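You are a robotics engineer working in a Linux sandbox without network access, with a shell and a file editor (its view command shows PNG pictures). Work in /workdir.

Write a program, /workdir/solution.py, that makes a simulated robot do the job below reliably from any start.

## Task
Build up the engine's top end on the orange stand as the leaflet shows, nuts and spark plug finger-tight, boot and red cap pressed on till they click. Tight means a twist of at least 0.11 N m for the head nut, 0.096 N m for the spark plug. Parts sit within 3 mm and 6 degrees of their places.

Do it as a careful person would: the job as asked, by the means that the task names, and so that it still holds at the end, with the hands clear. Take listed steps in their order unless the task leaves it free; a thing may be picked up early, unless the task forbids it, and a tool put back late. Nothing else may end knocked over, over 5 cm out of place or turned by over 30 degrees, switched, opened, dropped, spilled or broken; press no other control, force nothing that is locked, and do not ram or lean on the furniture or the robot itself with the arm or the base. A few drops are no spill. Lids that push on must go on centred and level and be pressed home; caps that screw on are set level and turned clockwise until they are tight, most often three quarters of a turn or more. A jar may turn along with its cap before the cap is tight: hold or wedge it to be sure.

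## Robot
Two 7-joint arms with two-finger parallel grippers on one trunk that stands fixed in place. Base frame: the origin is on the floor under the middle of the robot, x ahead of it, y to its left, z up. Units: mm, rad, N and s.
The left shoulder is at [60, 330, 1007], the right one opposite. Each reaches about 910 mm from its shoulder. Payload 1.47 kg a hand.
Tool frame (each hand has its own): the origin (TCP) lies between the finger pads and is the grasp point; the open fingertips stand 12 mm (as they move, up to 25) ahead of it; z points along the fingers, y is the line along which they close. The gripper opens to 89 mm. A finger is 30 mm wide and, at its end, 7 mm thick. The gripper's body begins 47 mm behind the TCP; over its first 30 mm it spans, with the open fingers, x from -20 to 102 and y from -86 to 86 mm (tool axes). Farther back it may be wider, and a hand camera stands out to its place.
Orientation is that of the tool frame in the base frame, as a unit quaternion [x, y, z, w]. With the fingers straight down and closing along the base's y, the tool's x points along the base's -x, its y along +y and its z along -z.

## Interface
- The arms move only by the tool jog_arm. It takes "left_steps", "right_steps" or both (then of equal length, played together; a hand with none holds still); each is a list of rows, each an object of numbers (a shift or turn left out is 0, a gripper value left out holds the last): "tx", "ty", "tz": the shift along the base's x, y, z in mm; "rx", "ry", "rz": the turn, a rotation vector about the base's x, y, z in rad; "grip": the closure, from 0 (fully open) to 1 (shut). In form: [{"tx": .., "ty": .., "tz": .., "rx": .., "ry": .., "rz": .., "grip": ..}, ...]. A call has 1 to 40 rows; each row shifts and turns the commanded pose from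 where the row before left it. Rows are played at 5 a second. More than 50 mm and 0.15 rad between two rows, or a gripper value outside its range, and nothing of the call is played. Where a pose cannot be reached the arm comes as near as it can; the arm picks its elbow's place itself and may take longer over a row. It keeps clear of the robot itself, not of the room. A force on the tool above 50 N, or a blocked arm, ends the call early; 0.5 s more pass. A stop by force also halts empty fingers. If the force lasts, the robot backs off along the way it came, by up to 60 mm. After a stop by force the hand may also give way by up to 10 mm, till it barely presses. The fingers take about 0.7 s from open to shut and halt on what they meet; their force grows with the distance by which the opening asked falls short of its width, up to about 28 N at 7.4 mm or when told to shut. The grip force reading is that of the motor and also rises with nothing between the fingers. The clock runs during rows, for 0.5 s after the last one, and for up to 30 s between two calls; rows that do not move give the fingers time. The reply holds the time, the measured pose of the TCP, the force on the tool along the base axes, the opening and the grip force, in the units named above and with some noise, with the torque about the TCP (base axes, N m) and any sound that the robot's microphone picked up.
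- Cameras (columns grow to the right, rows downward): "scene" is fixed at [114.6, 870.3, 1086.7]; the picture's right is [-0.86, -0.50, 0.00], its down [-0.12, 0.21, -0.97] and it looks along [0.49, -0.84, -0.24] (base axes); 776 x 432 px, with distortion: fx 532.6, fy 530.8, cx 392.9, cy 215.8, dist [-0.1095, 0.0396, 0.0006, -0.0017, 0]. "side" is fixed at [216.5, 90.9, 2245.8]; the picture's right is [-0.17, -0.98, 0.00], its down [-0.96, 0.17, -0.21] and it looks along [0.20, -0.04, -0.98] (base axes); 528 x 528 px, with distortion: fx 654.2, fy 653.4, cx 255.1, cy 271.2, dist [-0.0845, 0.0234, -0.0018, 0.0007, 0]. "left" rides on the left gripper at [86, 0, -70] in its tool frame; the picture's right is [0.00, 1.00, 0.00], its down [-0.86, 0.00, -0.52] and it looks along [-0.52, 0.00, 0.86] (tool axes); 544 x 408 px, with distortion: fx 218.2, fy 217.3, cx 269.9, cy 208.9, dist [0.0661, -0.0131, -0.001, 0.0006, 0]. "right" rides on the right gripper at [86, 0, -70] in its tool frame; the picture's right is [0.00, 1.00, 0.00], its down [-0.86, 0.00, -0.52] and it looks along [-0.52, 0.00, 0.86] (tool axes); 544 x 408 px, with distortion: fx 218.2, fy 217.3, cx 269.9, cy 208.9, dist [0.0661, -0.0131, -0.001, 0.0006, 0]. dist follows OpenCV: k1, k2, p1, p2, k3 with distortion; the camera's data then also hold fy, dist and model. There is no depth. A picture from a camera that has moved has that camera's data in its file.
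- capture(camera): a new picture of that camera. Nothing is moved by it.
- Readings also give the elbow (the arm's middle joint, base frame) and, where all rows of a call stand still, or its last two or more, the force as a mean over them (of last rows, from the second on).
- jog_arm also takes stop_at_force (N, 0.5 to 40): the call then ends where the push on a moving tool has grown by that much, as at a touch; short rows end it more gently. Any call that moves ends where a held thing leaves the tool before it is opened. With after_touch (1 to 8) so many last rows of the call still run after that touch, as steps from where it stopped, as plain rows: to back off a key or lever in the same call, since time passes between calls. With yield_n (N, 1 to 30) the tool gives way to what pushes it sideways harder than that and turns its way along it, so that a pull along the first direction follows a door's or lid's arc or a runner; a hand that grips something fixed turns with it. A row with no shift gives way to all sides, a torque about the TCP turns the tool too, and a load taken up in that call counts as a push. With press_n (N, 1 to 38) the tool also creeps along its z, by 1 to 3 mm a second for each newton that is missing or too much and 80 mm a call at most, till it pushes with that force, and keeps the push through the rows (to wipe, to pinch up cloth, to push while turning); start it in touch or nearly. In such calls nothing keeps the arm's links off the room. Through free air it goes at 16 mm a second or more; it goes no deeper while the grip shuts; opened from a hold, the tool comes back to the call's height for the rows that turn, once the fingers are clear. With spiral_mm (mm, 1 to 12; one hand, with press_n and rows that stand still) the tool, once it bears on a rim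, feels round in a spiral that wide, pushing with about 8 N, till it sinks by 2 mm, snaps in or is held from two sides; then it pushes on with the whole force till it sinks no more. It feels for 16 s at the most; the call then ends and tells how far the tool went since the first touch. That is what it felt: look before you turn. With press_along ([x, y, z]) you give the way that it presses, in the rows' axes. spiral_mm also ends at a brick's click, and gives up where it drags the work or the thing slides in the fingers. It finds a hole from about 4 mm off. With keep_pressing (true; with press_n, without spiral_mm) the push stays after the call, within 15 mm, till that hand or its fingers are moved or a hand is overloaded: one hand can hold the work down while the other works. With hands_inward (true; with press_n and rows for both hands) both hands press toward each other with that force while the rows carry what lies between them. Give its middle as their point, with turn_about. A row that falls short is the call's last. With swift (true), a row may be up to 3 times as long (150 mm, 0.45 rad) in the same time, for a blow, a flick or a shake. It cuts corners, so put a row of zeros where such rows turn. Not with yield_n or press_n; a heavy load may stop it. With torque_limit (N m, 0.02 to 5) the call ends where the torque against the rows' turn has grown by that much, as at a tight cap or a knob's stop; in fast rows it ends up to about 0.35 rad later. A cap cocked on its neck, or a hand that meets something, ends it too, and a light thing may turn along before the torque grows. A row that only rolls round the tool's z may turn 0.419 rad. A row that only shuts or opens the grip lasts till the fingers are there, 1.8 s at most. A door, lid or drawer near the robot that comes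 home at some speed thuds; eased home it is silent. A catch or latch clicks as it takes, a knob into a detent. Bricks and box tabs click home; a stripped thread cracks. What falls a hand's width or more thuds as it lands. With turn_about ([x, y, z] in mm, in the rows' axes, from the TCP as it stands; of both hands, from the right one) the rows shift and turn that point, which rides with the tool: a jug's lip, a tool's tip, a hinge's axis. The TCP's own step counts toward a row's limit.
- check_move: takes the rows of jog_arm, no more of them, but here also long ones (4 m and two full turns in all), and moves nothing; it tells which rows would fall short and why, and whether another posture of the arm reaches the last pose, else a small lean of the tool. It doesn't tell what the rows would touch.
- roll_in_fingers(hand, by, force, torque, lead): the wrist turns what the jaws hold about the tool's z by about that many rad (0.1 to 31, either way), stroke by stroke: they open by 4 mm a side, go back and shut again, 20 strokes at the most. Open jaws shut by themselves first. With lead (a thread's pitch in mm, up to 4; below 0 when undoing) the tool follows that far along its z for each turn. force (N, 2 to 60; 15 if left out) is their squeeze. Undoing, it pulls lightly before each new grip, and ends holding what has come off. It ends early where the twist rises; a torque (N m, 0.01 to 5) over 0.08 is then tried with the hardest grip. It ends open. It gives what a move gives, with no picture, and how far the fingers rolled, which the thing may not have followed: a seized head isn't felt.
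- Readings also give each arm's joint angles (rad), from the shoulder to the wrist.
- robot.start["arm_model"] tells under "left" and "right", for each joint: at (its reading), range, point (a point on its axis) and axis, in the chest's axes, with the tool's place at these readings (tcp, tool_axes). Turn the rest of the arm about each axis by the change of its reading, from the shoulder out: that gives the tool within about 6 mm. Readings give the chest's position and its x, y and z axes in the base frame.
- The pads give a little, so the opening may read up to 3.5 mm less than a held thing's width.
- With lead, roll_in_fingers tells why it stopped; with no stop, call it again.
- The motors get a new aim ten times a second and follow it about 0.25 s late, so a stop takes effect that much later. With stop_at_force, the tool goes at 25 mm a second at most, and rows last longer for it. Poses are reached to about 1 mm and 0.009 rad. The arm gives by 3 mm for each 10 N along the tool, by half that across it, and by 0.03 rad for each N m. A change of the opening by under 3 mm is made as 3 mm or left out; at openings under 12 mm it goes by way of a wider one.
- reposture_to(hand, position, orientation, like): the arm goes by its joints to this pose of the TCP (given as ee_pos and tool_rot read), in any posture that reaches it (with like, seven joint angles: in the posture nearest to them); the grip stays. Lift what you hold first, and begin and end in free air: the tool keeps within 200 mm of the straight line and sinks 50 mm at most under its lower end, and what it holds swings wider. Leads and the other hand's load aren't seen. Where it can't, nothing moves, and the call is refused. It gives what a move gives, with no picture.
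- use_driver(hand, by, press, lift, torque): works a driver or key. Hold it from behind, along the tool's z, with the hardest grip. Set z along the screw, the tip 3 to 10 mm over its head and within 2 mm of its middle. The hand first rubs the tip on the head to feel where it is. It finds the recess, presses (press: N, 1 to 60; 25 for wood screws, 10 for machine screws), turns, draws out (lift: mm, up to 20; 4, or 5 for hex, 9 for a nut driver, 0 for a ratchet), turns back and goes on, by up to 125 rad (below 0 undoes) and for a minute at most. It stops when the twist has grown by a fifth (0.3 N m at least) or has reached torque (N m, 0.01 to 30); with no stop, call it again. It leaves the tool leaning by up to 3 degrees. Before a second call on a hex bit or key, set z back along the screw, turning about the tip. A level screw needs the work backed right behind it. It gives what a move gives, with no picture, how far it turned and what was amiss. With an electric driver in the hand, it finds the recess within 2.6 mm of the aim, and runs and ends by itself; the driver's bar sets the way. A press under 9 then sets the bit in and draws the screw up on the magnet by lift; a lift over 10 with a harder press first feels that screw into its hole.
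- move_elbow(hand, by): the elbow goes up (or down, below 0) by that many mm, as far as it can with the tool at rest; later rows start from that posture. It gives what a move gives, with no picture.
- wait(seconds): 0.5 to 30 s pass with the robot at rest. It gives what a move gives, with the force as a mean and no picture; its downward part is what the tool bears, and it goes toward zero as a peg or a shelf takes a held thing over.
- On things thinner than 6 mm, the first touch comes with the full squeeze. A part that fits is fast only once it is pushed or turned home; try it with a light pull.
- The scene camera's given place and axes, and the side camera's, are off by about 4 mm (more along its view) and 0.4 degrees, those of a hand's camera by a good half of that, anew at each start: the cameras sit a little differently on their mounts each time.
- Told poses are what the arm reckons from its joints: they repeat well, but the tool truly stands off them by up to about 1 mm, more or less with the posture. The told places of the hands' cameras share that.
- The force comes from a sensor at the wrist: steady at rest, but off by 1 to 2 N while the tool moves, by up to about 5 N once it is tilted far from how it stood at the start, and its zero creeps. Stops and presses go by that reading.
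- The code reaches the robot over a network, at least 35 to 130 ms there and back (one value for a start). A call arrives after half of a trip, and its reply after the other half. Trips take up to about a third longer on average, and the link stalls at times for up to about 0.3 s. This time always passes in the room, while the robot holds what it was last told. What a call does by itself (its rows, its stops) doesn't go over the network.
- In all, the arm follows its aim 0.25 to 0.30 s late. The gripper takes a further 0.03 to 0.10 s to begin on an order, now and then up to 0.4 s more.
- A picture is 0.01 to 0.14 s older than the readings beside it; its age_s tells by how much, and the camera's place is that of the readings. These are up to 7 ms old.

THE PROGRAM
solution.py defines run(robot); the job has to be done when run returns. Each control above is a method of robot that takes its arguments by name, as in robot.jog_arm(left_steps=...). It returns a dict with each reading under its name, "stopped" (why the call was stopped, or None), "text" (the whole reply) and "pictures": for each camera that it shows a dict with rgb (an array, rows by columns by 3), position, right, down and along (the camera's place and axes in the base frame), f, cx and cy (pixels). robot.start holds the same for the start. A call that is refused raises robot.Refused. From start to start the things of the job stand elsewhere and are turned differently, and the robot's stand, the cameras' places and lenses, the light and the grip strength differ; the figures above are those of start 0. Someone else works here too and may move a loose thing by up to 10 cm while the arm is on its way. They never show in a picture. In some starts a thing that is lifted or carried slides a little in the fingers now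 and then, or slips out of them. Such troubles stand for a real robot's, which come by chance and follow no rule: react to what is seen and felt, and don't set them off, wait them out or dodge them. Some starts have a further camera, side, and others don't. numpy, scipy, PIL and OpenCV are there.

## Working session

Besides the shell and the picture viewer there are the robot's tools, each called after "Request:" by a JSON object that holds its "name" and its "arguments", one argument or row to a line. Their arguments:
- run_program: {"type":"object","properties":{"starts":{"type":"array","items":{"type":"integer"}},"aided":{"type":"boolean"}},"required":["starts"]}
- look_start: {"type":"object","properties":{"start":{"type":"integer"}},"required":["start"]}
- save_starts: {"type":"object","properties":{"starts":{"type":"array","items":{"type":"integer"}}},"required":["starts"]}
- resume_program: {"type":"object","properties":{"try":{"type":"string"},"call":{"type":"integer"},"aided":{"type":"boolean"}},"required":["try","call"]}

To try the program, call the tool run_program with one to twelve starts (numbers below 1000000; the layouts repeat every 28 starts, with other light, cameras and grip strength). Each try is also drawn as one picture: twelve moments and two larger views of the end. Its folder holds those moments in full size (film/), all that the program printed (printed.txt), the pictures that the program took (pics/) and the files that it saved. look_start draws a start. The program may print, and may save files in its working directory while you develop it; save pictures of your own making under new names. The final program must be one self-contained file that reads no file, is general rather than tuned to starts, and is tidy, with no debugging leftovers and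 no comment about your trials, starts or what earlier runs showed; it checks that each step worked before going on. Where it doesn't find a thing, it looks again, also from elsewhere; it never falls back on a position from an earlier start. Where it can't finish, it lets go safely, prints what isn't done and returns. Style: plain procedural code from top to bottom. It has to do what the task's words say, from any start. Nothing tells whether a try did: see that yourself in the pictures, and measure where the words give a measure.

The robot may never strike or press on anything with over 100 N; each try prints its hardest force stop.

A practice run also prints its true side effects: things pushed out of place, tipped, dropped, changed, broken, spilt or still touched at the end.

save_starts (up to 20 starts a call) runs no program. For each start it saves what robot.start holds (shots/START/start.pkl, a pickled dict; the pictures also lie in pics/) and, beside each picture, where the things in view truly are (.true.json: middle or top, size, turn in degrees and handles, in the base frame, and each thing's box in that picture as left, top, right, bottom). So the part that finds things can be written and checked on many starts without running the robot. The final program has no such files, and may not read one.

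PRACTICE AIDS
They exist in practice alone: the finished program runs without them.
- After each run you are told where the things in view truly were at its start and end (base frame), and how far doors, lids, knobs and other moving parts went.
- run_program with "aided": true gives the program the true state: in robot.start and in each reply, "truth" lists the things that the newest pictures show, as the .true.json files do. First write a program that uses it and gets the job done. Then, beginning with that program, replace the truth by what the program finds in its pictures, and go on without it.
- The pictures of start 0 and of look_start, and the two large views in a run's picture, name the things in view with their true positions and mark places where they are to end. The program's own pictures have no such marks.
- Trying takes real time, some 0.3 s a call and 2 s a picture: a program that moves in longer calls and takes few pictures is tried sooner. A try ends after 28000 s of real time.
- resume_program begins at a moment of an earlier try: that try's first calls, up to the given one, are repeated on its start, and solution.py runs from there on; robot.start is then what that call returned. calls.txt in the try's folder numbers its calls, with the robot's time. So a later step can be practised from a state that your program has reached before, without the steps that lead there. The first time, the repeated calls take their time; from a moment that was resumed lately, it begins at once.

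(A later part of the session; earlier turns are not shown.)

```bash
cd /workdir; ls; ls src tmp dev | head -100; wc -l src/*.py; cat src/a_geometry.py src/b_vision.py
```

```text
dev
pics
runs
shots
solution.py
src
start0
tmp
dev:
x0.py
x1.py

src:
a_geometry.py
b_vision.py
c_models.py
d_find.py

tmp:
a.png
b.png
ba.py
c1.py
c2.py
c3.py
cal.pkl
crop.py
f1.py
f2.py
f3.py
f4.py
geo.py
h.txt
lib.py
m1.py
m2.py
m3.py
mont.py
o1.txt
o2.txt
sc.png
side0.png
side12.png
side24.png
t1.py
t2.py
t3.py
t4.py
t5.py
tab.py
truth.py
v1.py
w0.pkl
w1.pkl
w10.pkl
w11.pkl
w2.pkl
w3.pkl
w4.pkl
w5.pkl
w6.pkl
w7.pkl
w8.pkl
w9.pkl
   97 src/a_geometry.py
  217 src/b_vision.py
  153 src/c_models.py
  227 src/d_find.py
  694 total
"""Builds the engine's top end on its stand, in the leaflet's order.

Every thing is a small model of convex solids with a pose (a 4 x 4 matrix). The
hand cameras find the poses by laying the models' edges onto the pictures. A
height map of all that was found tells which grasps and ways are free.
Units: mm, N and s; angles in degrees unless they come from or go to the robot.
"""
import itertools

import cv2
import numpy as np
from scipy.spatial import ConvexHull
from scipy.spatial.transform import Rotation

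HANDS = ("left", "right")
UP = np.array([0.0, 0.0, 1.0])


class Failed(Exception):
    """A step can't be finished."""


# ---------------------------------------------------------------- geometry

def unit(vector):
    return vector / (np.linalg.norm(vector, axis=-1, keepdims=True) + 1e-12)


def turn(axis, degrees):
    return Rotation.from_euler(axis, degrees, degrees=True).as_matrix()


def frame(place=(0, 0, 0), rotation=np.eye(3)):
    pose = np.eye(4)
    pose[:3, :3], pose[:3, 3] = rotation, place
    return pose


def shifted(pose, by):
    return frame(pose[:3, 3] + by, pose[:3, :3])


def carry(pose, points):
    """Takes points from the pose's own axes to those in which the pose is given."""
    return np.asarray(points, float) @ pose[:3, :3].T + pose[:3, 3]


def bearing(vector):
    return np.degrees(np.arctan2(vector[..., 1], vector[..., 0]))


def wrapped(degrees):
    return (degrees + 180) % 360 - 180


def heading(degrees):
    return np.array([np.cos(np.radians(degrees)), np.sin(np.radians(degrees)), 0.0])


def circle(radius, z, x=0.0, y=0.0, sides=24):
    angle = np.arange(sides) * 2 * np.pi / sides
    return np.c_[x + radius * np.cos(angle), y + radius * np.sin(angle), np.full(sides, z)]


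def oblong(x0, x1, y0, y1, z, corner=0.0):
    """A level rectangle with rounded corners, anticlockwise."""
    centres = [(x1 - corner, y1 - corner), (x0 + corner, y1 - corner),
               (x0 + corner, y0 + corner), (x1 - corner, y0 + corner)]
    steps = (0, 30, 60, 90) if corner else (0,)
    return np.array([np.r_[centre, z] + corner * heading(90 * i + step)
                     for i, centre in enumerate(centres) for step in steps])


def solid(*outlines):
    """The convex body round the given outlines: its corners and its bounding planes."""
    corners = np.vstack(outlines)
    return {"corners": corners, "planes": np.unique(ConvexHull(corners).equations.round(3), axis=0)}


def post(radius, z0, z1, x=0.0, y=0.0, sides=24):
    return solid(circle(radius, z0, x, y, sides), circle(radius, z1, x, y, sides))


def block(x0, x1, y0, y1, z0, z1, corner=0.0):
    return solid(oblong(x0, x1, y0, y1, z0, corner), oblong(x0, x1, y0, y1, z1, corner))


def rim(points, shade, depth=0.0, hole=False):
    """A level edge to look for. The shade lies inside it, or round it if it is a hole's."""
    points = points[::-1] if hole else points
    return {"from": points, "to": np.roll(points, -1, axis=0), "shade": shade, "depth": depth}


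def outline(body, shade):
    """The silhouette of a solid, as an edge to look for."""
    return {"body": body, "shade": shade}

# ---------------------------------------------------------------- pictures

WOOD, BENCH = np.array([0.16, 0.25]), np.array([-0.23, -0.14])  # log(R/G), log(G/B) against grey


def ramp(values, low, high):
    return np.clip((values - low) / (high - low), 0, 1)


def log_colours(rgb):
    """Log brightness, log(R/G) and log(G/B) of each pixel."""
    logs = np.log(cv2.GaussianBlur(rgb.astype(np.float32), (0, 0), 0.6) + 8)
    return np.dstack([logs.mean(2), logs[..., 0] - logs[..., 1], logs[..., 1] - logs[..., 2]])


def colour_cast(rgb):
    """A camera's brightness and cast, from the bench top in one of its pictures."""
    colours = log_colours(rgb)[:240].reshape(-1, 3)
    bench = colours[colours[:, 1] + colours[:, 2] < np.percentile(colours[:, 1] + colours[:, 2], 5) + 0.12]
    return np.median(bench, axis=0) - np.r_[-0.18, BENCH]


def shades(rgb, cast):
    """Maps from 0 to 1 of how much each pixel looks like each kind of surface."""
    light, red, yellow = np.moveaxis(log_colours(rgb) - cast, 2, 0)
    off_wood = np.hypot(red - WOOD[0], yellow - WOOD[1])
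    off_bench = np.hypot(red - BENCH[0], yellow - BENCH[1])
    maps = {
        "warm": ramp(red, 0.2, 0.5),
        "red": np.minimum(ramp(red - yellow, 0.3, 0.6), ramp(-yellow, -0.3, -0.15)),
        "copper": np.minimum(ramp(red, 0.22, 0.42), ramp(yellow, 0.15, 0.3)),
        "green": np.minimum(ramp(-red, 0, 0.5), ramp(yellow, -0.05, 0.25)),
        "brass": np.minimum(ramp(yellow, 0.3, 0.62), ramp(yellow - red, 0.15, 0.4)),
        "grey": 1 - ramp(np.abs(red + yellow), 0.05, 0.35),
        "black": 1 - ramp(np.exp(light), 0.25, 0.7),
        "hole": 1 - ramp(np.exp(light), 0.2, 0.42),
        "lit": ramp(np.exp(light), 0.2, 0.42),
        "light": ramp(np.exp(light), 0.2, 1.2),
        "wood": 1 - ramp(off_wood, 0.08, 0.2),
        "bench": 1 - ramp(off_bench, 0.08, 0.2),
        "any": cv2.GaussianBlur(rgb.astype(np.float32), (0, 0), 0.6) / np.exp(cast[0]) * 1.5,
    }
    maps["bright grey"] = np.minimum(maps["grey"], 1 - maps["black"])
    maps["white"] = np.minimum(maps["grey"], ramp(light, -0.3, 0.1))
    return {name: values.astype(np.float32) for name, values in maps.items()}


def told_eye(picture):
    axes = np.array([picture["right"], picture["down"], picture["along"]], float).T
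    return frame(picture["position"], Rotation.from_matrix(axes).as_matrix())


def make_view(picture, eye, cast, own=()):
    """A picture with its camera's pose and the robot's own parts that stand in it."""
    return {"eye": eye, "focal": np.array([picture["f"], picture["fy"]]),
            "centre": np.array([picture["cx"], picture["cy"]]), "dist": picture["dist"],
            "size": picture["rgb"].shape[1::-1], "shades": shades(picture["rgb"], cast), "own": list(own)}


def pixels(view, points):
    local = (points - view["eye"][:3, 3]) @ view["eye"][:3, :3]
    x, y = np.moveaxis(local[..., :2] / np.maximum(local[..., 2:], 1), -1, 0)
    k1, k2, p1, p2, k3 = view["dist"]
    r2 = np.minimum(x * x + y * y, 3)
    gain = 1 + r2 * (k1 + r2 * (k2 + r2 * k3))
    bent = np.stack([x * gain + 2 * p1 * x * y + p2 * (r2 + 2 * x * x),
                     y * gain + 2 * p2 * x * y + p1 * (r2 + 2 * y * y)], axis=-1)
    return bent * view["focal"] + view["centre"]


def in_picture(view, spots, margin=3):
    width, height = view["size"]
    return ((spots > margin) & (spots < [width - margin, height - 30 - margin])).all(-1)


def sample(image, spots):
    spots = np.clip(spots, -9, 4000).astype(np.float32)
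    return cv2.remap(image, spots[..., 0], spots[..., 1], cv2.INTER_LINEAR, borderMode=cv2.BORDER_REPLICATE)


def hidden(view, points, things):
    """Which points lie behind a solid of these things, as the camera sees them."""
    eye = view["eye"][:3, 3]
    rays = points - eye
    rays = rays - 3 * unit(rays)
    behind = np.zeros(len(points), bool)
    for thing in things:
        pose = thing["pose"]
        start, ways = (eye - pose[:3, 3]) @ pose[:3, :3], rays @ pose[:3, :3]
        for body in thing["model"]["solids"]:
            gaps = body["planes"][:, :3] @ start + body["planes"][:, 3]
            rates = ways @ body["planes"][:, :3].T + 1e-9
            reach = -gaps / rates
            enters = np.where(rates < 0, reach, 0).max(1)
            behind |= np.maximum(enters, 0) < np.where(rates > 0, reach, 1).min(1, initial=1)
    return behind


def edge_points(view, model, pose, others):
    """Points on the model's edges that the view shows, with their direction and shade."""
    eye = carry(np.linalg.inv(pose), view["eye"][:3, 3])
    points, ways, names = [], [], []
    for edge in model["edges"]:
        if "body" in edge:
            corners = edge["body"]["corners"]
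            spots = pixels(view, carry(pose, corners)).astype(np.float32)
            start = corners[cv2.convexHull(spots, clockwise=True, returnPoints=False).ravel()]
            end = np.roll(start, -1, axis=0)
        else:
            start, end = edge["from"], edge["to"]
            wall_shows = (np.cross(end - start, UP) * (eye - start)).sum(1) > 0
            drop = np.outer(wall_shows, UP) * edge["depth"]
            start, end = start - drop, end - drop
        lengths = np.linalg.norm(pixels(view, carry(pose, end)) - pixels(view, carry(pose, start)), axis=1)
        lengths = np.minimum(lengths, 600) + 1e-6
        count = int(np.clip(lengths.sum() / 2.5, 8, 70))
        along = (np.arange(count) + 0.5) / count * lengths.sum()
        index = np.searchsorted(np.cumsum(lengths), along)
        share = 1 - (np.cumsum(lengths)[index] - along) / lengths[index]
        points.append(start[index] + share[:, None] * (end - start)[index])
        ways.append(unit(end - start)[index])
        names += [edge["shade"]] * count
    points, ways, names = np.vstack(points), np.vstack(ways), np.array(names)
    placed = carry(pose, points)
    shown = in_picture(view, pixels(view, placed))
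    blockers = [{"model": model, "pose": pose}] + view["own"] + list(others)
    shown[shown] = ~hidden(view, placed[shown], blockers)
    return points[shown], ways[shown], names[shown], len(points)


def edge_offsets(view, spots, normals, names, span):
    """How far outward from each spot the picture's edge lies (px), and how clear it is."""
    steps = np.arange(-span - 1.5, span + 1.6, 0.5)
    lines = spots[:, None] + steps[:, None] * normals[:, None]
    falls = np.zeros((len(spots), len(steps) - 4))
    colours = sample(view["shades"]["any"], lines)
    contrast = np.abs(colours[:, :-4] - colours[:, 4:]).max(2)
    for name in set(names):
        chosen = names == name
        falls[chosen] = contrast[chosen] * (1.0 if name == "any" else 0.5 if name in ("warm", "brass") else 0.0)
        if name != "any":
            values = sample(view["shades"][name], lines[chosen])
            falls[chosen] += values[:, :-4] - values[:, 4:]
    steps, rows = steps[2:-2], np.arange(len(spots))
    best = 1 + (falls * np.exp(-0.5 * (steps / span) ** 2))[:, 1:-1].argmax(1)
    before, at, after = (falls[rows, best + i] for i in (-1, 0, 1))
    between = np.clip((before - after) / np.minimum(2 * (before - 2 * at + after), -1e-6), -1, 1)
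    return steps[best] + 0.5 * between, ramp(at, 0.03, 0.25)


def likeness(model, pose, views, others, shifts=np.zeros((1, 3))):
    """How well the model's marked surfaces have their shades, from 0 to 1, for each shift of its pose."""
    values = [np.full((len(shifts), 3), 0.7 if model["marks"] else 1.0)]
    for mark, view in itertools.product(model["marks"], views):
        points, normals = carry(pose, mark["points"]), mark["normals"] @ pose[:3, :3].T
        shown = (normals * unit(view["eye"][:3, 3] - points)).sum(1) > 0.25
        shown &= in_picture(view, pixels(view, points)) & (normals[:, 2] > 0.7 if mark["upper"] else True)
        points = points[shown]
        points = points[~hidden(view, points, [{"model": model, "pose": pose}] + view["own"] + list(others))]
        if len(points):
            values.append(sample(view["shades"][mark["shade"]], pixels(view, points + shifts[:, None])))
    return np.hstack(values).mean(1)


def fit(model, guess, views, spread, others=(), spans=(6, 4, 3, 2, 2)):
    """Moves a model from the guessed pose onto its edges in the views.

    spread says how far off the guess may be: mm along and degrees about the base's axes.
    Returns the pose, the share of its edges that was found, and the share that was in sight.
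    """
    firmness = 1 / np.r_[spread[:3], np.radians(spread[3:]), 0.4] ** 2
    middle = carry(guess, model["middle"])
    change, pose, score, in_sight = np.zeros(7), guess, 0.0, 0.0
    for round_, span in enumerate(spans):
        if round_ % 2 == 0:
            edges = [edge_points(view, model, pose, others) for view in views]
            in_sight = max(len(points) / total for points, _, _, total in edges)
        matrix, pull, found = np.diag(firmness), -firmness * change, []
        for view, (points, ways, names, _) in zip(views, edges):
            if len(points) < 6:
                continue
            placed = carry(pose, points)
            spots = pixels(view, placed)
            slopes = np.stack([pixels(view, placed + axis) - spots for axis in np.eye(3)], axis=-1)
            tangents = unit(np.einsum("nij,nj->ni", slopes, ways @ pose[:3, :3].T))
            normals = np.c_[-tangents[:, 1], tangents[:, 0]]
            offsets, clear = edge_offsets(view, spots, normals, names, span)
            offsets -= change[6]
            shift = np.einsum("ni,nij->nj", normals, slopes)
            rows = np.c_[shift, np.cross(placed - middle - change[:3], shift), np.ones(len(spots))]
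            weights = clear / (1 + (offsets / (0.35 * span)) ** 2) ** 2 * 4 / span
            matrix += rows.T @ (rows * weights[:, None])
            pull += rows.T @ (offsets * weights)
            found.append(clear * np.exp(-0.5 * (offsets / 0.8) ** 2))
        if not found:
            return guess, 0.0, 0.0
        change += np.linalg.solve(matrix, pull)
        rotation = Rotation.from_rotvec(change[3:6]).as_matrix() @ guess[:3, :3]
        pose = frame(middle + change[:3] - rotation @ model["middle"], rotation)
        score = float(np.concatenate(found).mean())
    return pose, score * (0.3 + 0.7 * likeness(model, pose, views, others)[0]), in_sight


def true_mount(pictures, told, opening):
    """Where a hand camera truly sits in its tool's frame, from the open fingers in its pictures."""
    lines = np.array([[(14.9, -53.0, -8), (14.9, -53.0, -24)], [(14.9, -52.1, 9), (14.9, -52.1, -2)],
                      [(14.9, -48, 10.7), (14.9, -50.5, 10.7)], [(-10, -44.4, 10.6), (10, -44.4, 10.6)],
                      [(-14.4, -44.4, -21), (-14.4, -44.4, 7)]]) + [0, 44.4 - opening / 2, 0]
    lines = np.vstack([lines, lines[:, ::-1] * [1, -1, 1]])
    fingers = {"solids": [], "marks": [], "middle": told[:3, 3],
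               "edges": [{"from": line[:1], "to": line[1:], "shade": "finger", "depth": 0} for line in lines]}
    blurred = np.mean([picture["rgb"] for picture in pictures], axis=0)
    view = make_view(dict(pictures[0], rgb=blurred), told, np.array([5.0, 0, 0]))
    view["shades"]["finger"] = -view["shades"]["any"].mean(2)
    pose, score, _ = fit(fingers, np.eye(4), [view], [3, 3, 3, 0.06, 0.06, 0.1], spans=(14, 10, 6, 3, 2, 2))
    return np.linalg.inv(pose) @ told if score > 0.5 else told
```

```bash
cd /workdir; cat src/c_models.py src/d_find.py
```

```text
# ---------------------------------------------------------------- models
# A part's own frame: the origin is the middle of its underside as it is fitted, z is up.

STUDS = [(32, -32), (-32, 32), (32, 32), (-32, -32)]  # the first two take the dowels
BOARD = 9.0         # heights over the bench
PLATE = 12.0
DECK = 76.0
STUD_TOP = 167.0
NECK_TOP = 75.0
NECK = (0, -73)
GASKET = 1.4        # thicknesses
BARREL = 60.0
HEAD_PLATE = 14.0
HEAD = 25.5


def model(solids, edges=(), marks=()):
    corners = np.vstack([body["corners"] for body in solids])
    middle = np.array([0, 0, (corners[:, 2].min() + corners[:, 2].max()) / 2])
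    return {"solids": solids, "edges": list(edges), "marks": list(marks), "middle": middle, "corners": corners}


def face_mark(points, shade, side=1):
    """Points of a level face that show a shade to a camera which sees that face."""
    return {"points": points, "normals": np.tile(UP * side, (len(points), 1)), "shade": shade, "upper": False}


def side_mark(radius, heights, shade):
    """Points round a shiny cylinder; only those on its upper side show the shade."""
    points = np.vstack([circle(radius, z, sides=12) for z in heights])
    return {"points": points, "normals": unit(points * [1, 1, 0]), "shade": shade, "upper": True}


def sideways(radius, x0, x1, z):
    """A cylinder along x."""
    return solid(*[circle(radius, x, sides=16)[:, [2, 0, 1]] + [0, 0, z] for x in (x0, x1)])


def engine_model():
    studs = [solid(circle(3.8, DECK, x, y, 12), circle(3.8, STUD_TOP - 4.5, x, y, 12), circle(3, STUD_TOP, x, y, 12))
             for x, y in STUDS]
    solids = [block(-75, 75, -92, 62, 0, PLATE), block(-43, 43, -43, 43, PLATE, DECK, 8), post(23.5, DECK, 117),
              block(-24, 24, -92, -42, PLATE, 63), post(13, 63, NECK_TOP, *NECK),
              sideways(30, -54, 54, 42), sideways(6, -68, 68, 42)] + studs
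    edges = [rim(oblong(-74.5, 74.5, -91.5, 61.5, PLATE), "warm", PLATE), rim(oblong(-43, 43, -43, 43, DECK, 8), "any")]
    edges += [outline(stud, "any") for stud in studs]
    return model(solids, edges)


def gasket_model(shade):
    holes = [circle(26.5, GASKET)] + [circle(6.5, GASKET, x, y) for x, y in STUDS]
    return model([block(-43, 43, -43, 43, 0, GASKET, 10)],
                 [rim(oblong(-43, 43, -43, 43, GASKET, 10), shade, GASKET)]
                 + [rim(hole, shade, GASKET, hole=True) for hole in holes])


def barrel_model():
    port = sideways(13, 40, 58, 30)
    port_top = np.array([[x, y, 30 + np.sqrt(169 - y * y)] for x in (52, 54, 56) for y in (-8, -4, 0, 4, 8)])
    holes = [circle(23.75, BARREL)] + [circle(radius, BARREL, *stud)
                                       for radius, stud in zip((6.2, 6.2, 4.5, 4.5), STUDS)]
    edges = [rim(oblong(-43.2, 43.2, -43.2, 43.2, BARREL, 10), "light")]
    return model([block(-43, 43, -43, 43, 0, BARREL, 10), block(-46, 46, -46, 46, 8, 53, 12), port],
                 edges + [rim(hole, "light", hole=True) for hole in holes], [face_mark(port_top, "grey")])


def head_model():
    plate = block(-47.7, 47.7, -47.7, 47.7, 0, HEAD_PLATE, 15)
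    fins = [(x, 46.5, HEAD) for x in (-19, -9.5, 0, 9.5, 19)] + [(x, 17, HEAD - 2) for x in (-38, -28.3, 28.3, 38)]
    solids = [plate, post(13, HEAD_PLATE, HEAD)] + [block(x - 1.2, x + 1.2, -y, y, HEAD_PLATE, z) for x, y, z in fins]
    holes = [circle(5.2, HEAD)] + [circle(4.5, HEAD_PLATE, x, y) for x, y in STUDS]
    edges = [outline(plate, "any")] + [rim(hole, "light", hole=True) for hole in holes]
    edges += [rim(oblong(x - 1.2, x + 1.2, -y, y, z), "light") for x, y, z in fins if abs(x) > 15]
    return model(solids, edges, [face_mark(circle(9, HEAD), "grey")])


def round_model(profile, shade, marks=()):
    """A convex turned part, from the radius, height and number of sides at each step of its profile."""
    body = solid(*[circle(radius, z, sides=sides) for radius, z, sides in profile])
    return model([body], [outline(body, shade)], marks)


def dowel_model():
    body = post(5.8, 0, 16)
    marks = [side_mark(5.8, (4, 8, 12), "bright grey")]
    for z, side in ((0, -1), (16, 1)):
        marks += [face_mark(circle(5.3, z, sides=12), "bright grey", side),
                  face_mark(circle(1.5, z, sides=12), "black", side)]
    return model([body], [outline(body, "any"), rim(circle(4, 16), "light", hole=True), rim(circle(4, 0), "light")],
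                 marks)


def washer_model():
    return model([post(8.5, 0, 2)], [rim(circle(8.5, 2), "warm", 2), rim(circle(4.5, 2), "warm", hole=True)])


def plug_model():
    steel = [post(4.7, 0, 12.5), post(6.7, 12.5, 17.5), post(9.2, 17.5, 28, sides=6)]
    top = [post(5.3, 28, 51), post(2.2, 51, 60)]
    return model(steel + top, [outline(body, "any") for body in steel] + [outline(body, "grey") for body in top],
                 [side_mark(5.3, (33, 40, 47), "white"), side_mark(4.7, (3, 8), "grey")])


def board_model(side, holders):
    """A parts board with two rails toward one side and its white holders (x, y, radius, height)."""
    rails = [block(x - 3, x + 3, 76 * side - 39, 76 * side + 39, BOARD, BOARD + 8) for x in (41, 109)]
    posts = [post(radius, BOARD, BOARD + height, x, y, 12) for x, y, radius, height in holders]
    tops = np.array([[x, y, BOARD + height] for x, y, radius, height in holders if radius < 4])
    return model([block(-150, 150, -150, 150, 0, BOARD)] + rails + posts,
                 [rim(oblong(-150, 150, -150, 150, BOARD), "wood", BOARD)] + [outline(body, "grey") for body in posts],
                 [face_mark(tops, "white")])


BOARDS = [board_model(1, [(-45, y, 3.3, 5) for y in (80, 20, -40, -100)] + [(-108, -90, 9.5, 13)]),
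          board_model(-1, [(x, y, radius, height) for y in (100, 40, -20, -80)
                           for x, radius, height in ((-100, 3.3, 5), (-35, 6.5, 8), (-35, 3.3, 12))])]

MODELS = {
    "engine": engine_model(),
    "barrel": barrel_model(),
    "head": head_model(),
    "base gasket": gasket_model("green"),
    "head gasket": gasket_model("warm"),
    "cap": round_model([(15.5, 0, 24), (15.5, 15.5, 24)], "warm"),
    "boot": round_model([(9.75, 0, 24), (9.75, 37, 24), (5.5, 44, 24)], "black"),
    "nut": round_model([(7.5, 0, 6), (7.5, 23, 6), (5, 26, 12), (2.5, 27.5, 12)], "brass",
                       [face_mark(circle(1.5, 0, sides=12), "hole", -1), face_mark(circle(2, 27.5, sides=12), "lit")]),
    "plug": plug_model(),
    "washer": washer_model(),
    "dowel": dowel_model(),
}


def fingertip(opening):
    """How far ahead of the TCP the fingertips stand."""
    return 12 + 55 * (np.sqrt(1 - ((opening / 2 - 8.98) / 55) ** 2) - 0.7644)


def finger_solids(opening, closed=None):
    """Both fingers at an opening, or the room they sweep as they close from there."""
    closed = closed or opening
    inner, half, tip = closed / 2, opening / 2, fingertip(closed)
    solids = [block(-15, 15, inner, half + 7.2, tip - 40, tip),
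              block(-15, 15, inner, half + 13, tip - 40, tip - 9),
              solid(oblong(-15, 15, half, half + 20, tip - 38), oblong(-15, 15, 15, half + 40, tip - 60),
                    oblong(-15, 15, 15, half + 40, tip - 78))]
    return solids + [solid(body["corners"] * [1, -1, 1]) for body in solids]


HAND_SOLIDS = [solid(oblong(-22, 22, -50, 50, -47), oblong(-30, 30, -50, 50, -80), oblong(-30, 30, -50, 50, -140)),
               post(46, -300, -135, sides=12), block(-56, -28, -25, 25, -127, -83),
               block(66, 106, -20, 20, -92, -50), solid(oblong(70, 95, -8, 8, -80), oblong(25, 45, -8, 8, -130))]

# ---------------------------------------------------------------- finding things

# kind: how many, the shade of its patch in a picture, that patch's height, and its least and greatest length
WANTED = {
    "barrel": (1, "bright grey", 69, 65, 125),
    "head": (1, "grey", 28, 75, 135),
    "base gasket": (1, "green", 16, 60, 115),
    "head gasket": (1, "copper", 14, 60, 115),
    "cap": (1, "red", 16, 22, 55),
    "boot": (1, "black", 16, 18, 70),
    "nut": (4, "brass", 12, 12, 65),
    "plug": (1, "grey", 15, 15, 80),
    "washer": (4, "copper", 18, 10, 26),
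    "dowel": (4, "grey", 18, 7, 32),
}
SHIFTS = np.array(list(itertools.product(range(-9, 10), range(-9, 10), [0])), float)
LEAST_SCORE = 0.25
LYING_RADIUS = {"boot": 9.75, "nut": 6.5, "plug": 8.0, "dowel": 6.0}


def thing(kind, pose, shape=None, score=1.0):
    return {"kind": kind, "pose": pose, "model": shape or MODELS[kind], "score": score}


def middle_of(item):
    return carry(item["pose"], item["model"]["middle"])


def footprint(view, items, grow=0):
    """The pixels that these things cover."""
    mask = np.zeros(view["size"][::-1], np.uint8)
    for item in items:
        for body in item["model"]["solids"]:
            corners = carry(item["pose"], body["corners"])
            if ((corners - view["eye"][:3, 3]) @ view["eye"][:3, 2]).min() > 5:
                spots = np.clip(pixels(view, corners), -2000, 2000)
                cv2.fillConvexPoly(mask, cv2.convexHull(np.round(spots).astype(np.int32)), 1)
    return cv2.dilate(mask, np.ones((2 * grow + 1, 2 * grow + 1), np.uint8)) > 0


def on_level(view, spots, z):
    """Where the rays through these pixels meet a level plane."""
    lens = np.array([[view["focal"][0], 0, view["centre"][0]], [0, view["focal"][1], view["centre"][1]], [0, 0, 1]])
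    flat = cv2.undistortPoints(spots.reshape(-1, 1, 2).astype(float), lens, np.array(view["dist"], float))[:, 0]
    rays = np.c_[flat, np.ones(len(flat))] @ view["eye"][:3, :3].T
    eye = view["eye"][:3, 3]
    return eye + rays * ((z - eye[2]) / np.minimum(rays[:, 2], -0.05))[:, None]


def patches(view, shade, z, known, closing=1):
    """The patches of a shade that no known thing explains: middle, length, width and direction on a level."""
    mask = view["shades"][shade] > 0.5
    mask &= ~footprint(view, view["own"] + known, 1)
    mask[-30:] = False
    mask = cv2.morphologyEx(mask.astype(np.uint8), cv2.MORPH_CLOSE, np.ones((closing, closing), np.uint8))
    mask = cv2.morphologyEx(mask, cv2.MORPH_OPEN, np.ones((3, 3), np.uint8))
    found = []
    for contour in cv2.findContours(mask, cv2.RETR_EXTERNAL, cv2.CHAIN_APPROX_NONE)[0]:
        (x, y), (length, width), angle = cv2.minAreaRect(on_level(view, contour, z)[:, :2].astype(np.float32))
        if width > length:
            length, width, angle = width, length, angle + 90
        place = np.array([x, y, z])
        found.append({"place": place, "length": length, "width": width, "angle": angle,
                      "range": np.linalg.norm(place - view["eye"][:3, 3]), "view": view})
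    return found


def ground(world, place):
    """The height of the board or the bench under a place."""
    on_board = any((np.abs(carry(np.linalg.inv(board["pose"]), place)[:2]) < 150).all() for board in world["boards"])
    return world["bench"] + BOARD * on_board


def standing(place, z, angle=0.0):
    return frame([place[0], place[1], z], turn("z", angle))


def lying(kind, place, z, angle, pitch=0.0):
    rotation = turn("z", angle) @ turn("y", 90 - pitch) @ turn("z", 30)
    return frame(np.r_[place[:2], z + LYING_RADIUS[kind]] - rotation @ MODELS[kind]["middle"], rotation)


def guesses(world, kind, patch):
    """The poses that a patch could stand for, each with how far off it may be."""
    place, angle = patch["place"], patch["angle"]
    floor = ground(world, place)
    by_an_edge = any(ground(world, place + 20 * heading(way)) != floor for way in range(0, 360, 45))
    upright, loose = [8, 8, 1.5, 0.5, 0.5, 1], [8, 8, 3, 12, 12, 15]
    if kind in ("barrel", "head"):
        return [(standing(place, floor, angle + turned), [10, 10, 3, 5, 5, 10])
                for turned in range(0, 360 if kind == "barrel" else 180, 90)]
    if kind.endswith("gasket"):
        return [(standing(place, place[2], angle), [10, 10, 6, 8, 8, 10])]
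    if kind == "washer":
        return [(standing(place, floor + lift), [6, 6, 1.5, 3, 3, 1]) for lift in (8, 0)]
    floors = [world["bench"], world["bench"] + BOARD] if by_an_edge else [floor]
    result = [(standing(place, z), upright) for z in floors]
    if kind == "cap":
        return result + [(standing(place, world["bench"] + 5), loose)]
    if kind == "dowel":
        return result + [(lying(kind, place, floor, angle + turned), loose)
                         for turned in (0, 45, 90, 135) if patch["width"] > 7]
    spare = abs(patch["length"] - 2 * MODELS[kind]["middle"][2]) / 2
    rests = [(z, 0) for z in floors] + [(world["bench"] + 5, pitch) for pitch in (-25, 25) if by_an_edge]
    for along, (z, pitch), turned in itertools.product((0,) if spare < 6 else (-spare, 0, spare), rests, (0, 180)):
        result.append((lying(kind, place + along * heading(angle), z, angle + turned, pitch), loose))
    return result


def views_of(views, place, most=4):
    """The nearest views that have this place in their picture."""
    place = np.asarray(place, float)[None]
    seeing = [view for view in views
              if in_picture(view, pixels(view, place))[0] and not hidden(view, place, view["own"])[0]]
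    return sorted(seeing, key=lambda view: np.linalg.norm(view["eye"][:3, 3] - place))[:most]


def neighbours(items, place, within=170):
    return [item for item in items if np.linalg.norm((middle_of(item) - place)[:2]) < within]


def detect(world, kind, views, known, count):
    """Up to so many things of a kind in the views, the surest first."""
    _, shade, height, shortest, longest = WANTED[kind]
    masked = known + (holders(world) if kind in ("dowel", "plug") else [])
    seeds = [patch for view in views
             for patch in patches(view, shade, world["bench"] + height, masked, 5 if shortest > 50 else 1)
             if shortest < patch["length"] < longest and patch["range"] < 430]
    found, tried = [], []
    for patch in sorted(seeds, key=lambda patch: patch["range"]):
        place = patch["place"]
        if sum(np.linalg.norm(place - other) < 10 for other in tried) >= 2:
            continue
        if any(np.linalg.norm((middle_of(item) - place)[:2]) < 9 and item["score"] > 0.7 for item in found):
            continue
        tried.append(place)
        seeing, near = views_of(views, place, 3) or [patch["view"]], neighbours(known, place)
        for guess, spread in guesses(world, kind, patch):
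            spans = (6, 5, 4, 3, 2, 2)
            if kind in ("dowel", "plug"):
                match = likeness(MODELS[kind], guess, seeing, near, SHIFTS) - 0.005 * np.linalg.norm(SHIFTS, axis=1)
                guess, spans = shifted(guess, SHIFTS[match.argmax()]), spans[3:]
            pose, score, in_sight = fit(MODELS[kind], guess, seeing, spread, near, spans)
            if in_sight > 0.3:
                found.append(thing(kind, pose, score=score))
    kept = []
    for item in sorted(found, key=lambda item: -item["score"]):
        apart = all(np.linalg.norm(middle_of(item) - middle_of(other)) > 11 for other in kept)
        if apart and len(kept) < count and item["score"] > LEAST_SCORE:
            kept.append(item)
    return kept


def top_map(views, shade, z, low, high, known):
    """A shade on a level plane, 1 mm a cell, as most of the views that see each cell have it."""
    grid = np.dstack(np.meshgrid(np.arange(low[0], high[0], 4.0), np.arange(low[1], high[1], 4.0), [z], indexing="ij"))
    size = (4 * grid.shape[1], 4 * grid.shape[0])
    total, weight = np.zeros(size[::-1], np.float32), np.zeros(size[::-1], np.float32)
    for view in views:
        spots = cv2.resize(pixels(view, grid + [1.5, 1.5, 0]).astype(np.float32), size)
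        free = ~footprint(view, view["own"] + known, 1)
        seen = in_picture(view, spots) * sample(free.astype(np.float32), spots)
        total += seen * sample(view["shades"][shade], spots)
        weight += seen
    return total / np.maximum(weight, 0.5), weight > 0.5


def find_engine(views, bench, low, high):
    """The engine's pose and its score, from the orange plate that shows round it."""
    orange = np.max([top_map([view], "warm", bench + PLATE, low, high, [])[0] for view in views], axis=0)[::4, ::4]
    cells = np.dstack(np.meshgrid(*[np.arange(-140, 141, 4.0)] * 2, [0], indexing="ij"))
    matches = []
    for angle in range(0, 360, 5):
        x, y, _ = np.moveaxis(cells @ turn("z", angle), 2, 0)
        on_plate = (np.abs(x) < 75) & (np.abs(y + 15) < 77)
        covered = ((np.abs(x) < 50) & (np.abs(y) < 43)) | ((np.abs(x) < 24) & (y < 0))
        template = np.where(on_plate & ~covered, 1, -1 * ((np.abs(x) < 95) & (np.abs(y + 15) < 97)))
        match = cv2.filter2D(orange, -1, template.astype(np.float32), borderType=cv2.BORDER_CONSTANT)
        matches.append((match.max(), angle, low + 4 * np.array(np.unravel_index(match.argmax(), match.shape))))
    fits = [fit(MODELS["engine"], frame(np.r_[place, bench], turn("z", angle)), views, [10, 10, 3, 0.1, 0.1, 6],
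                spans=(10, 8, 6, 4, 3, 2, 2))[:2]
            for _, angle, place in sorted(matches, key=lambda match: -match[0])[:8]]
    return max(fits, key=lambda result: result[1])


def find_boards(views, engine, low, high):
    """The two parts boards."""
    bench = engine["pose"][2, 3]
    wood, _ = top_map(views, "wood", bench + BOARD, low, high, [engine])
    mask = cv2.morphologyEx((wood > 0.5).astype(np.uint8), cv2.MORPH_OPEN, np.ones((9, 9), np.uint8))
    boards = []
    for contour in cv2.findContours(mask, cv2.RETR_EXTERNAL, cv2.CHAIN_APPROX_NONE)[0]:
        place, sides, angle = cv2.minAreaRect((contour[:, 0, ::-1] + low).astype(np.float32))
        if not 250 < min(sides) <= max(sides) < 360:
            continue
        seeing = views_of(views, np.r_[place, bench], 5) or views
        pose = fit(dict(BOARDS[0], edges=BOARDS[0]["edges"][:1]), standing(place, bench, angle), seeing,
                   [15, 15, 0.3, 0.05, 0.05, 4], [engine], (14, 8, 4, 2))[0]
        ways = [(shape, pose @ frame(rotation=turn("z", turned))) for shape in BOARDS for turned in range(0, 360, 90)]
        shape, pose = max(ways, key=lambda way: likeness(*way, seeing, [engine])[0])
        pose, score, _ = fit(shape, pose, seeing, [2, 2, 0.3, 0.05, 0.05, 1], [engine], (3, 2))
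        boards.append(thing("board", pose, shape, score))
    return sorted(boards, key=lambda board: -board["score"])[:2]


def holders(world):
    """The white pins and sockets on the boards, which could be taken for small parts."""
    return [thing("holders", board["pose"], model(board["model"]["solids"][3:])) for board in world["boards"]]


def find_clutter(world, views, known):
    """Blocks round what else is on the bench: low ones for coloured things, a slope for the leaflet."""
    low, high, bench = world["low"], world["high"], world["bench"]
    clutter = []
    for shade, closing in (("brass", 9), ("white", 31)):
        mask = (top_map(views, shade, bench + 5, low, high, known)[0] > 0.5).astype(np.uint8)
        mask = cv2.morphologyEx(cv2.erode(mask, np.ones((3, 3))), cv2.MORPH_CLOSE, np.ones((closing, closing)))
        for contour in cv2.findContours(mask, cv2.RETR_EXTERNAL, cv2.CHAIN_APPROX_SIMPLE)[0]:
            base = np.c_[contour[:, 0, ::-1] + low, np.full(len(contour), bench)]
            if cv2.contourArea(contour) < 1500:
                continue
            if shade == "brass":
                clutter.append(thing("rag", np.eye(4), model([solid(base, base + 60 * UP)])))
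            elif base[:, 0].min() > world["engine"]["pose"][0, 3] + 90 and np.ptp(base[:, 1]) > 120:
                clutter.append(thing("leaflet", np.eye(4), model([solid(base, base + [60, 0, 270])])))
    return clutter
```

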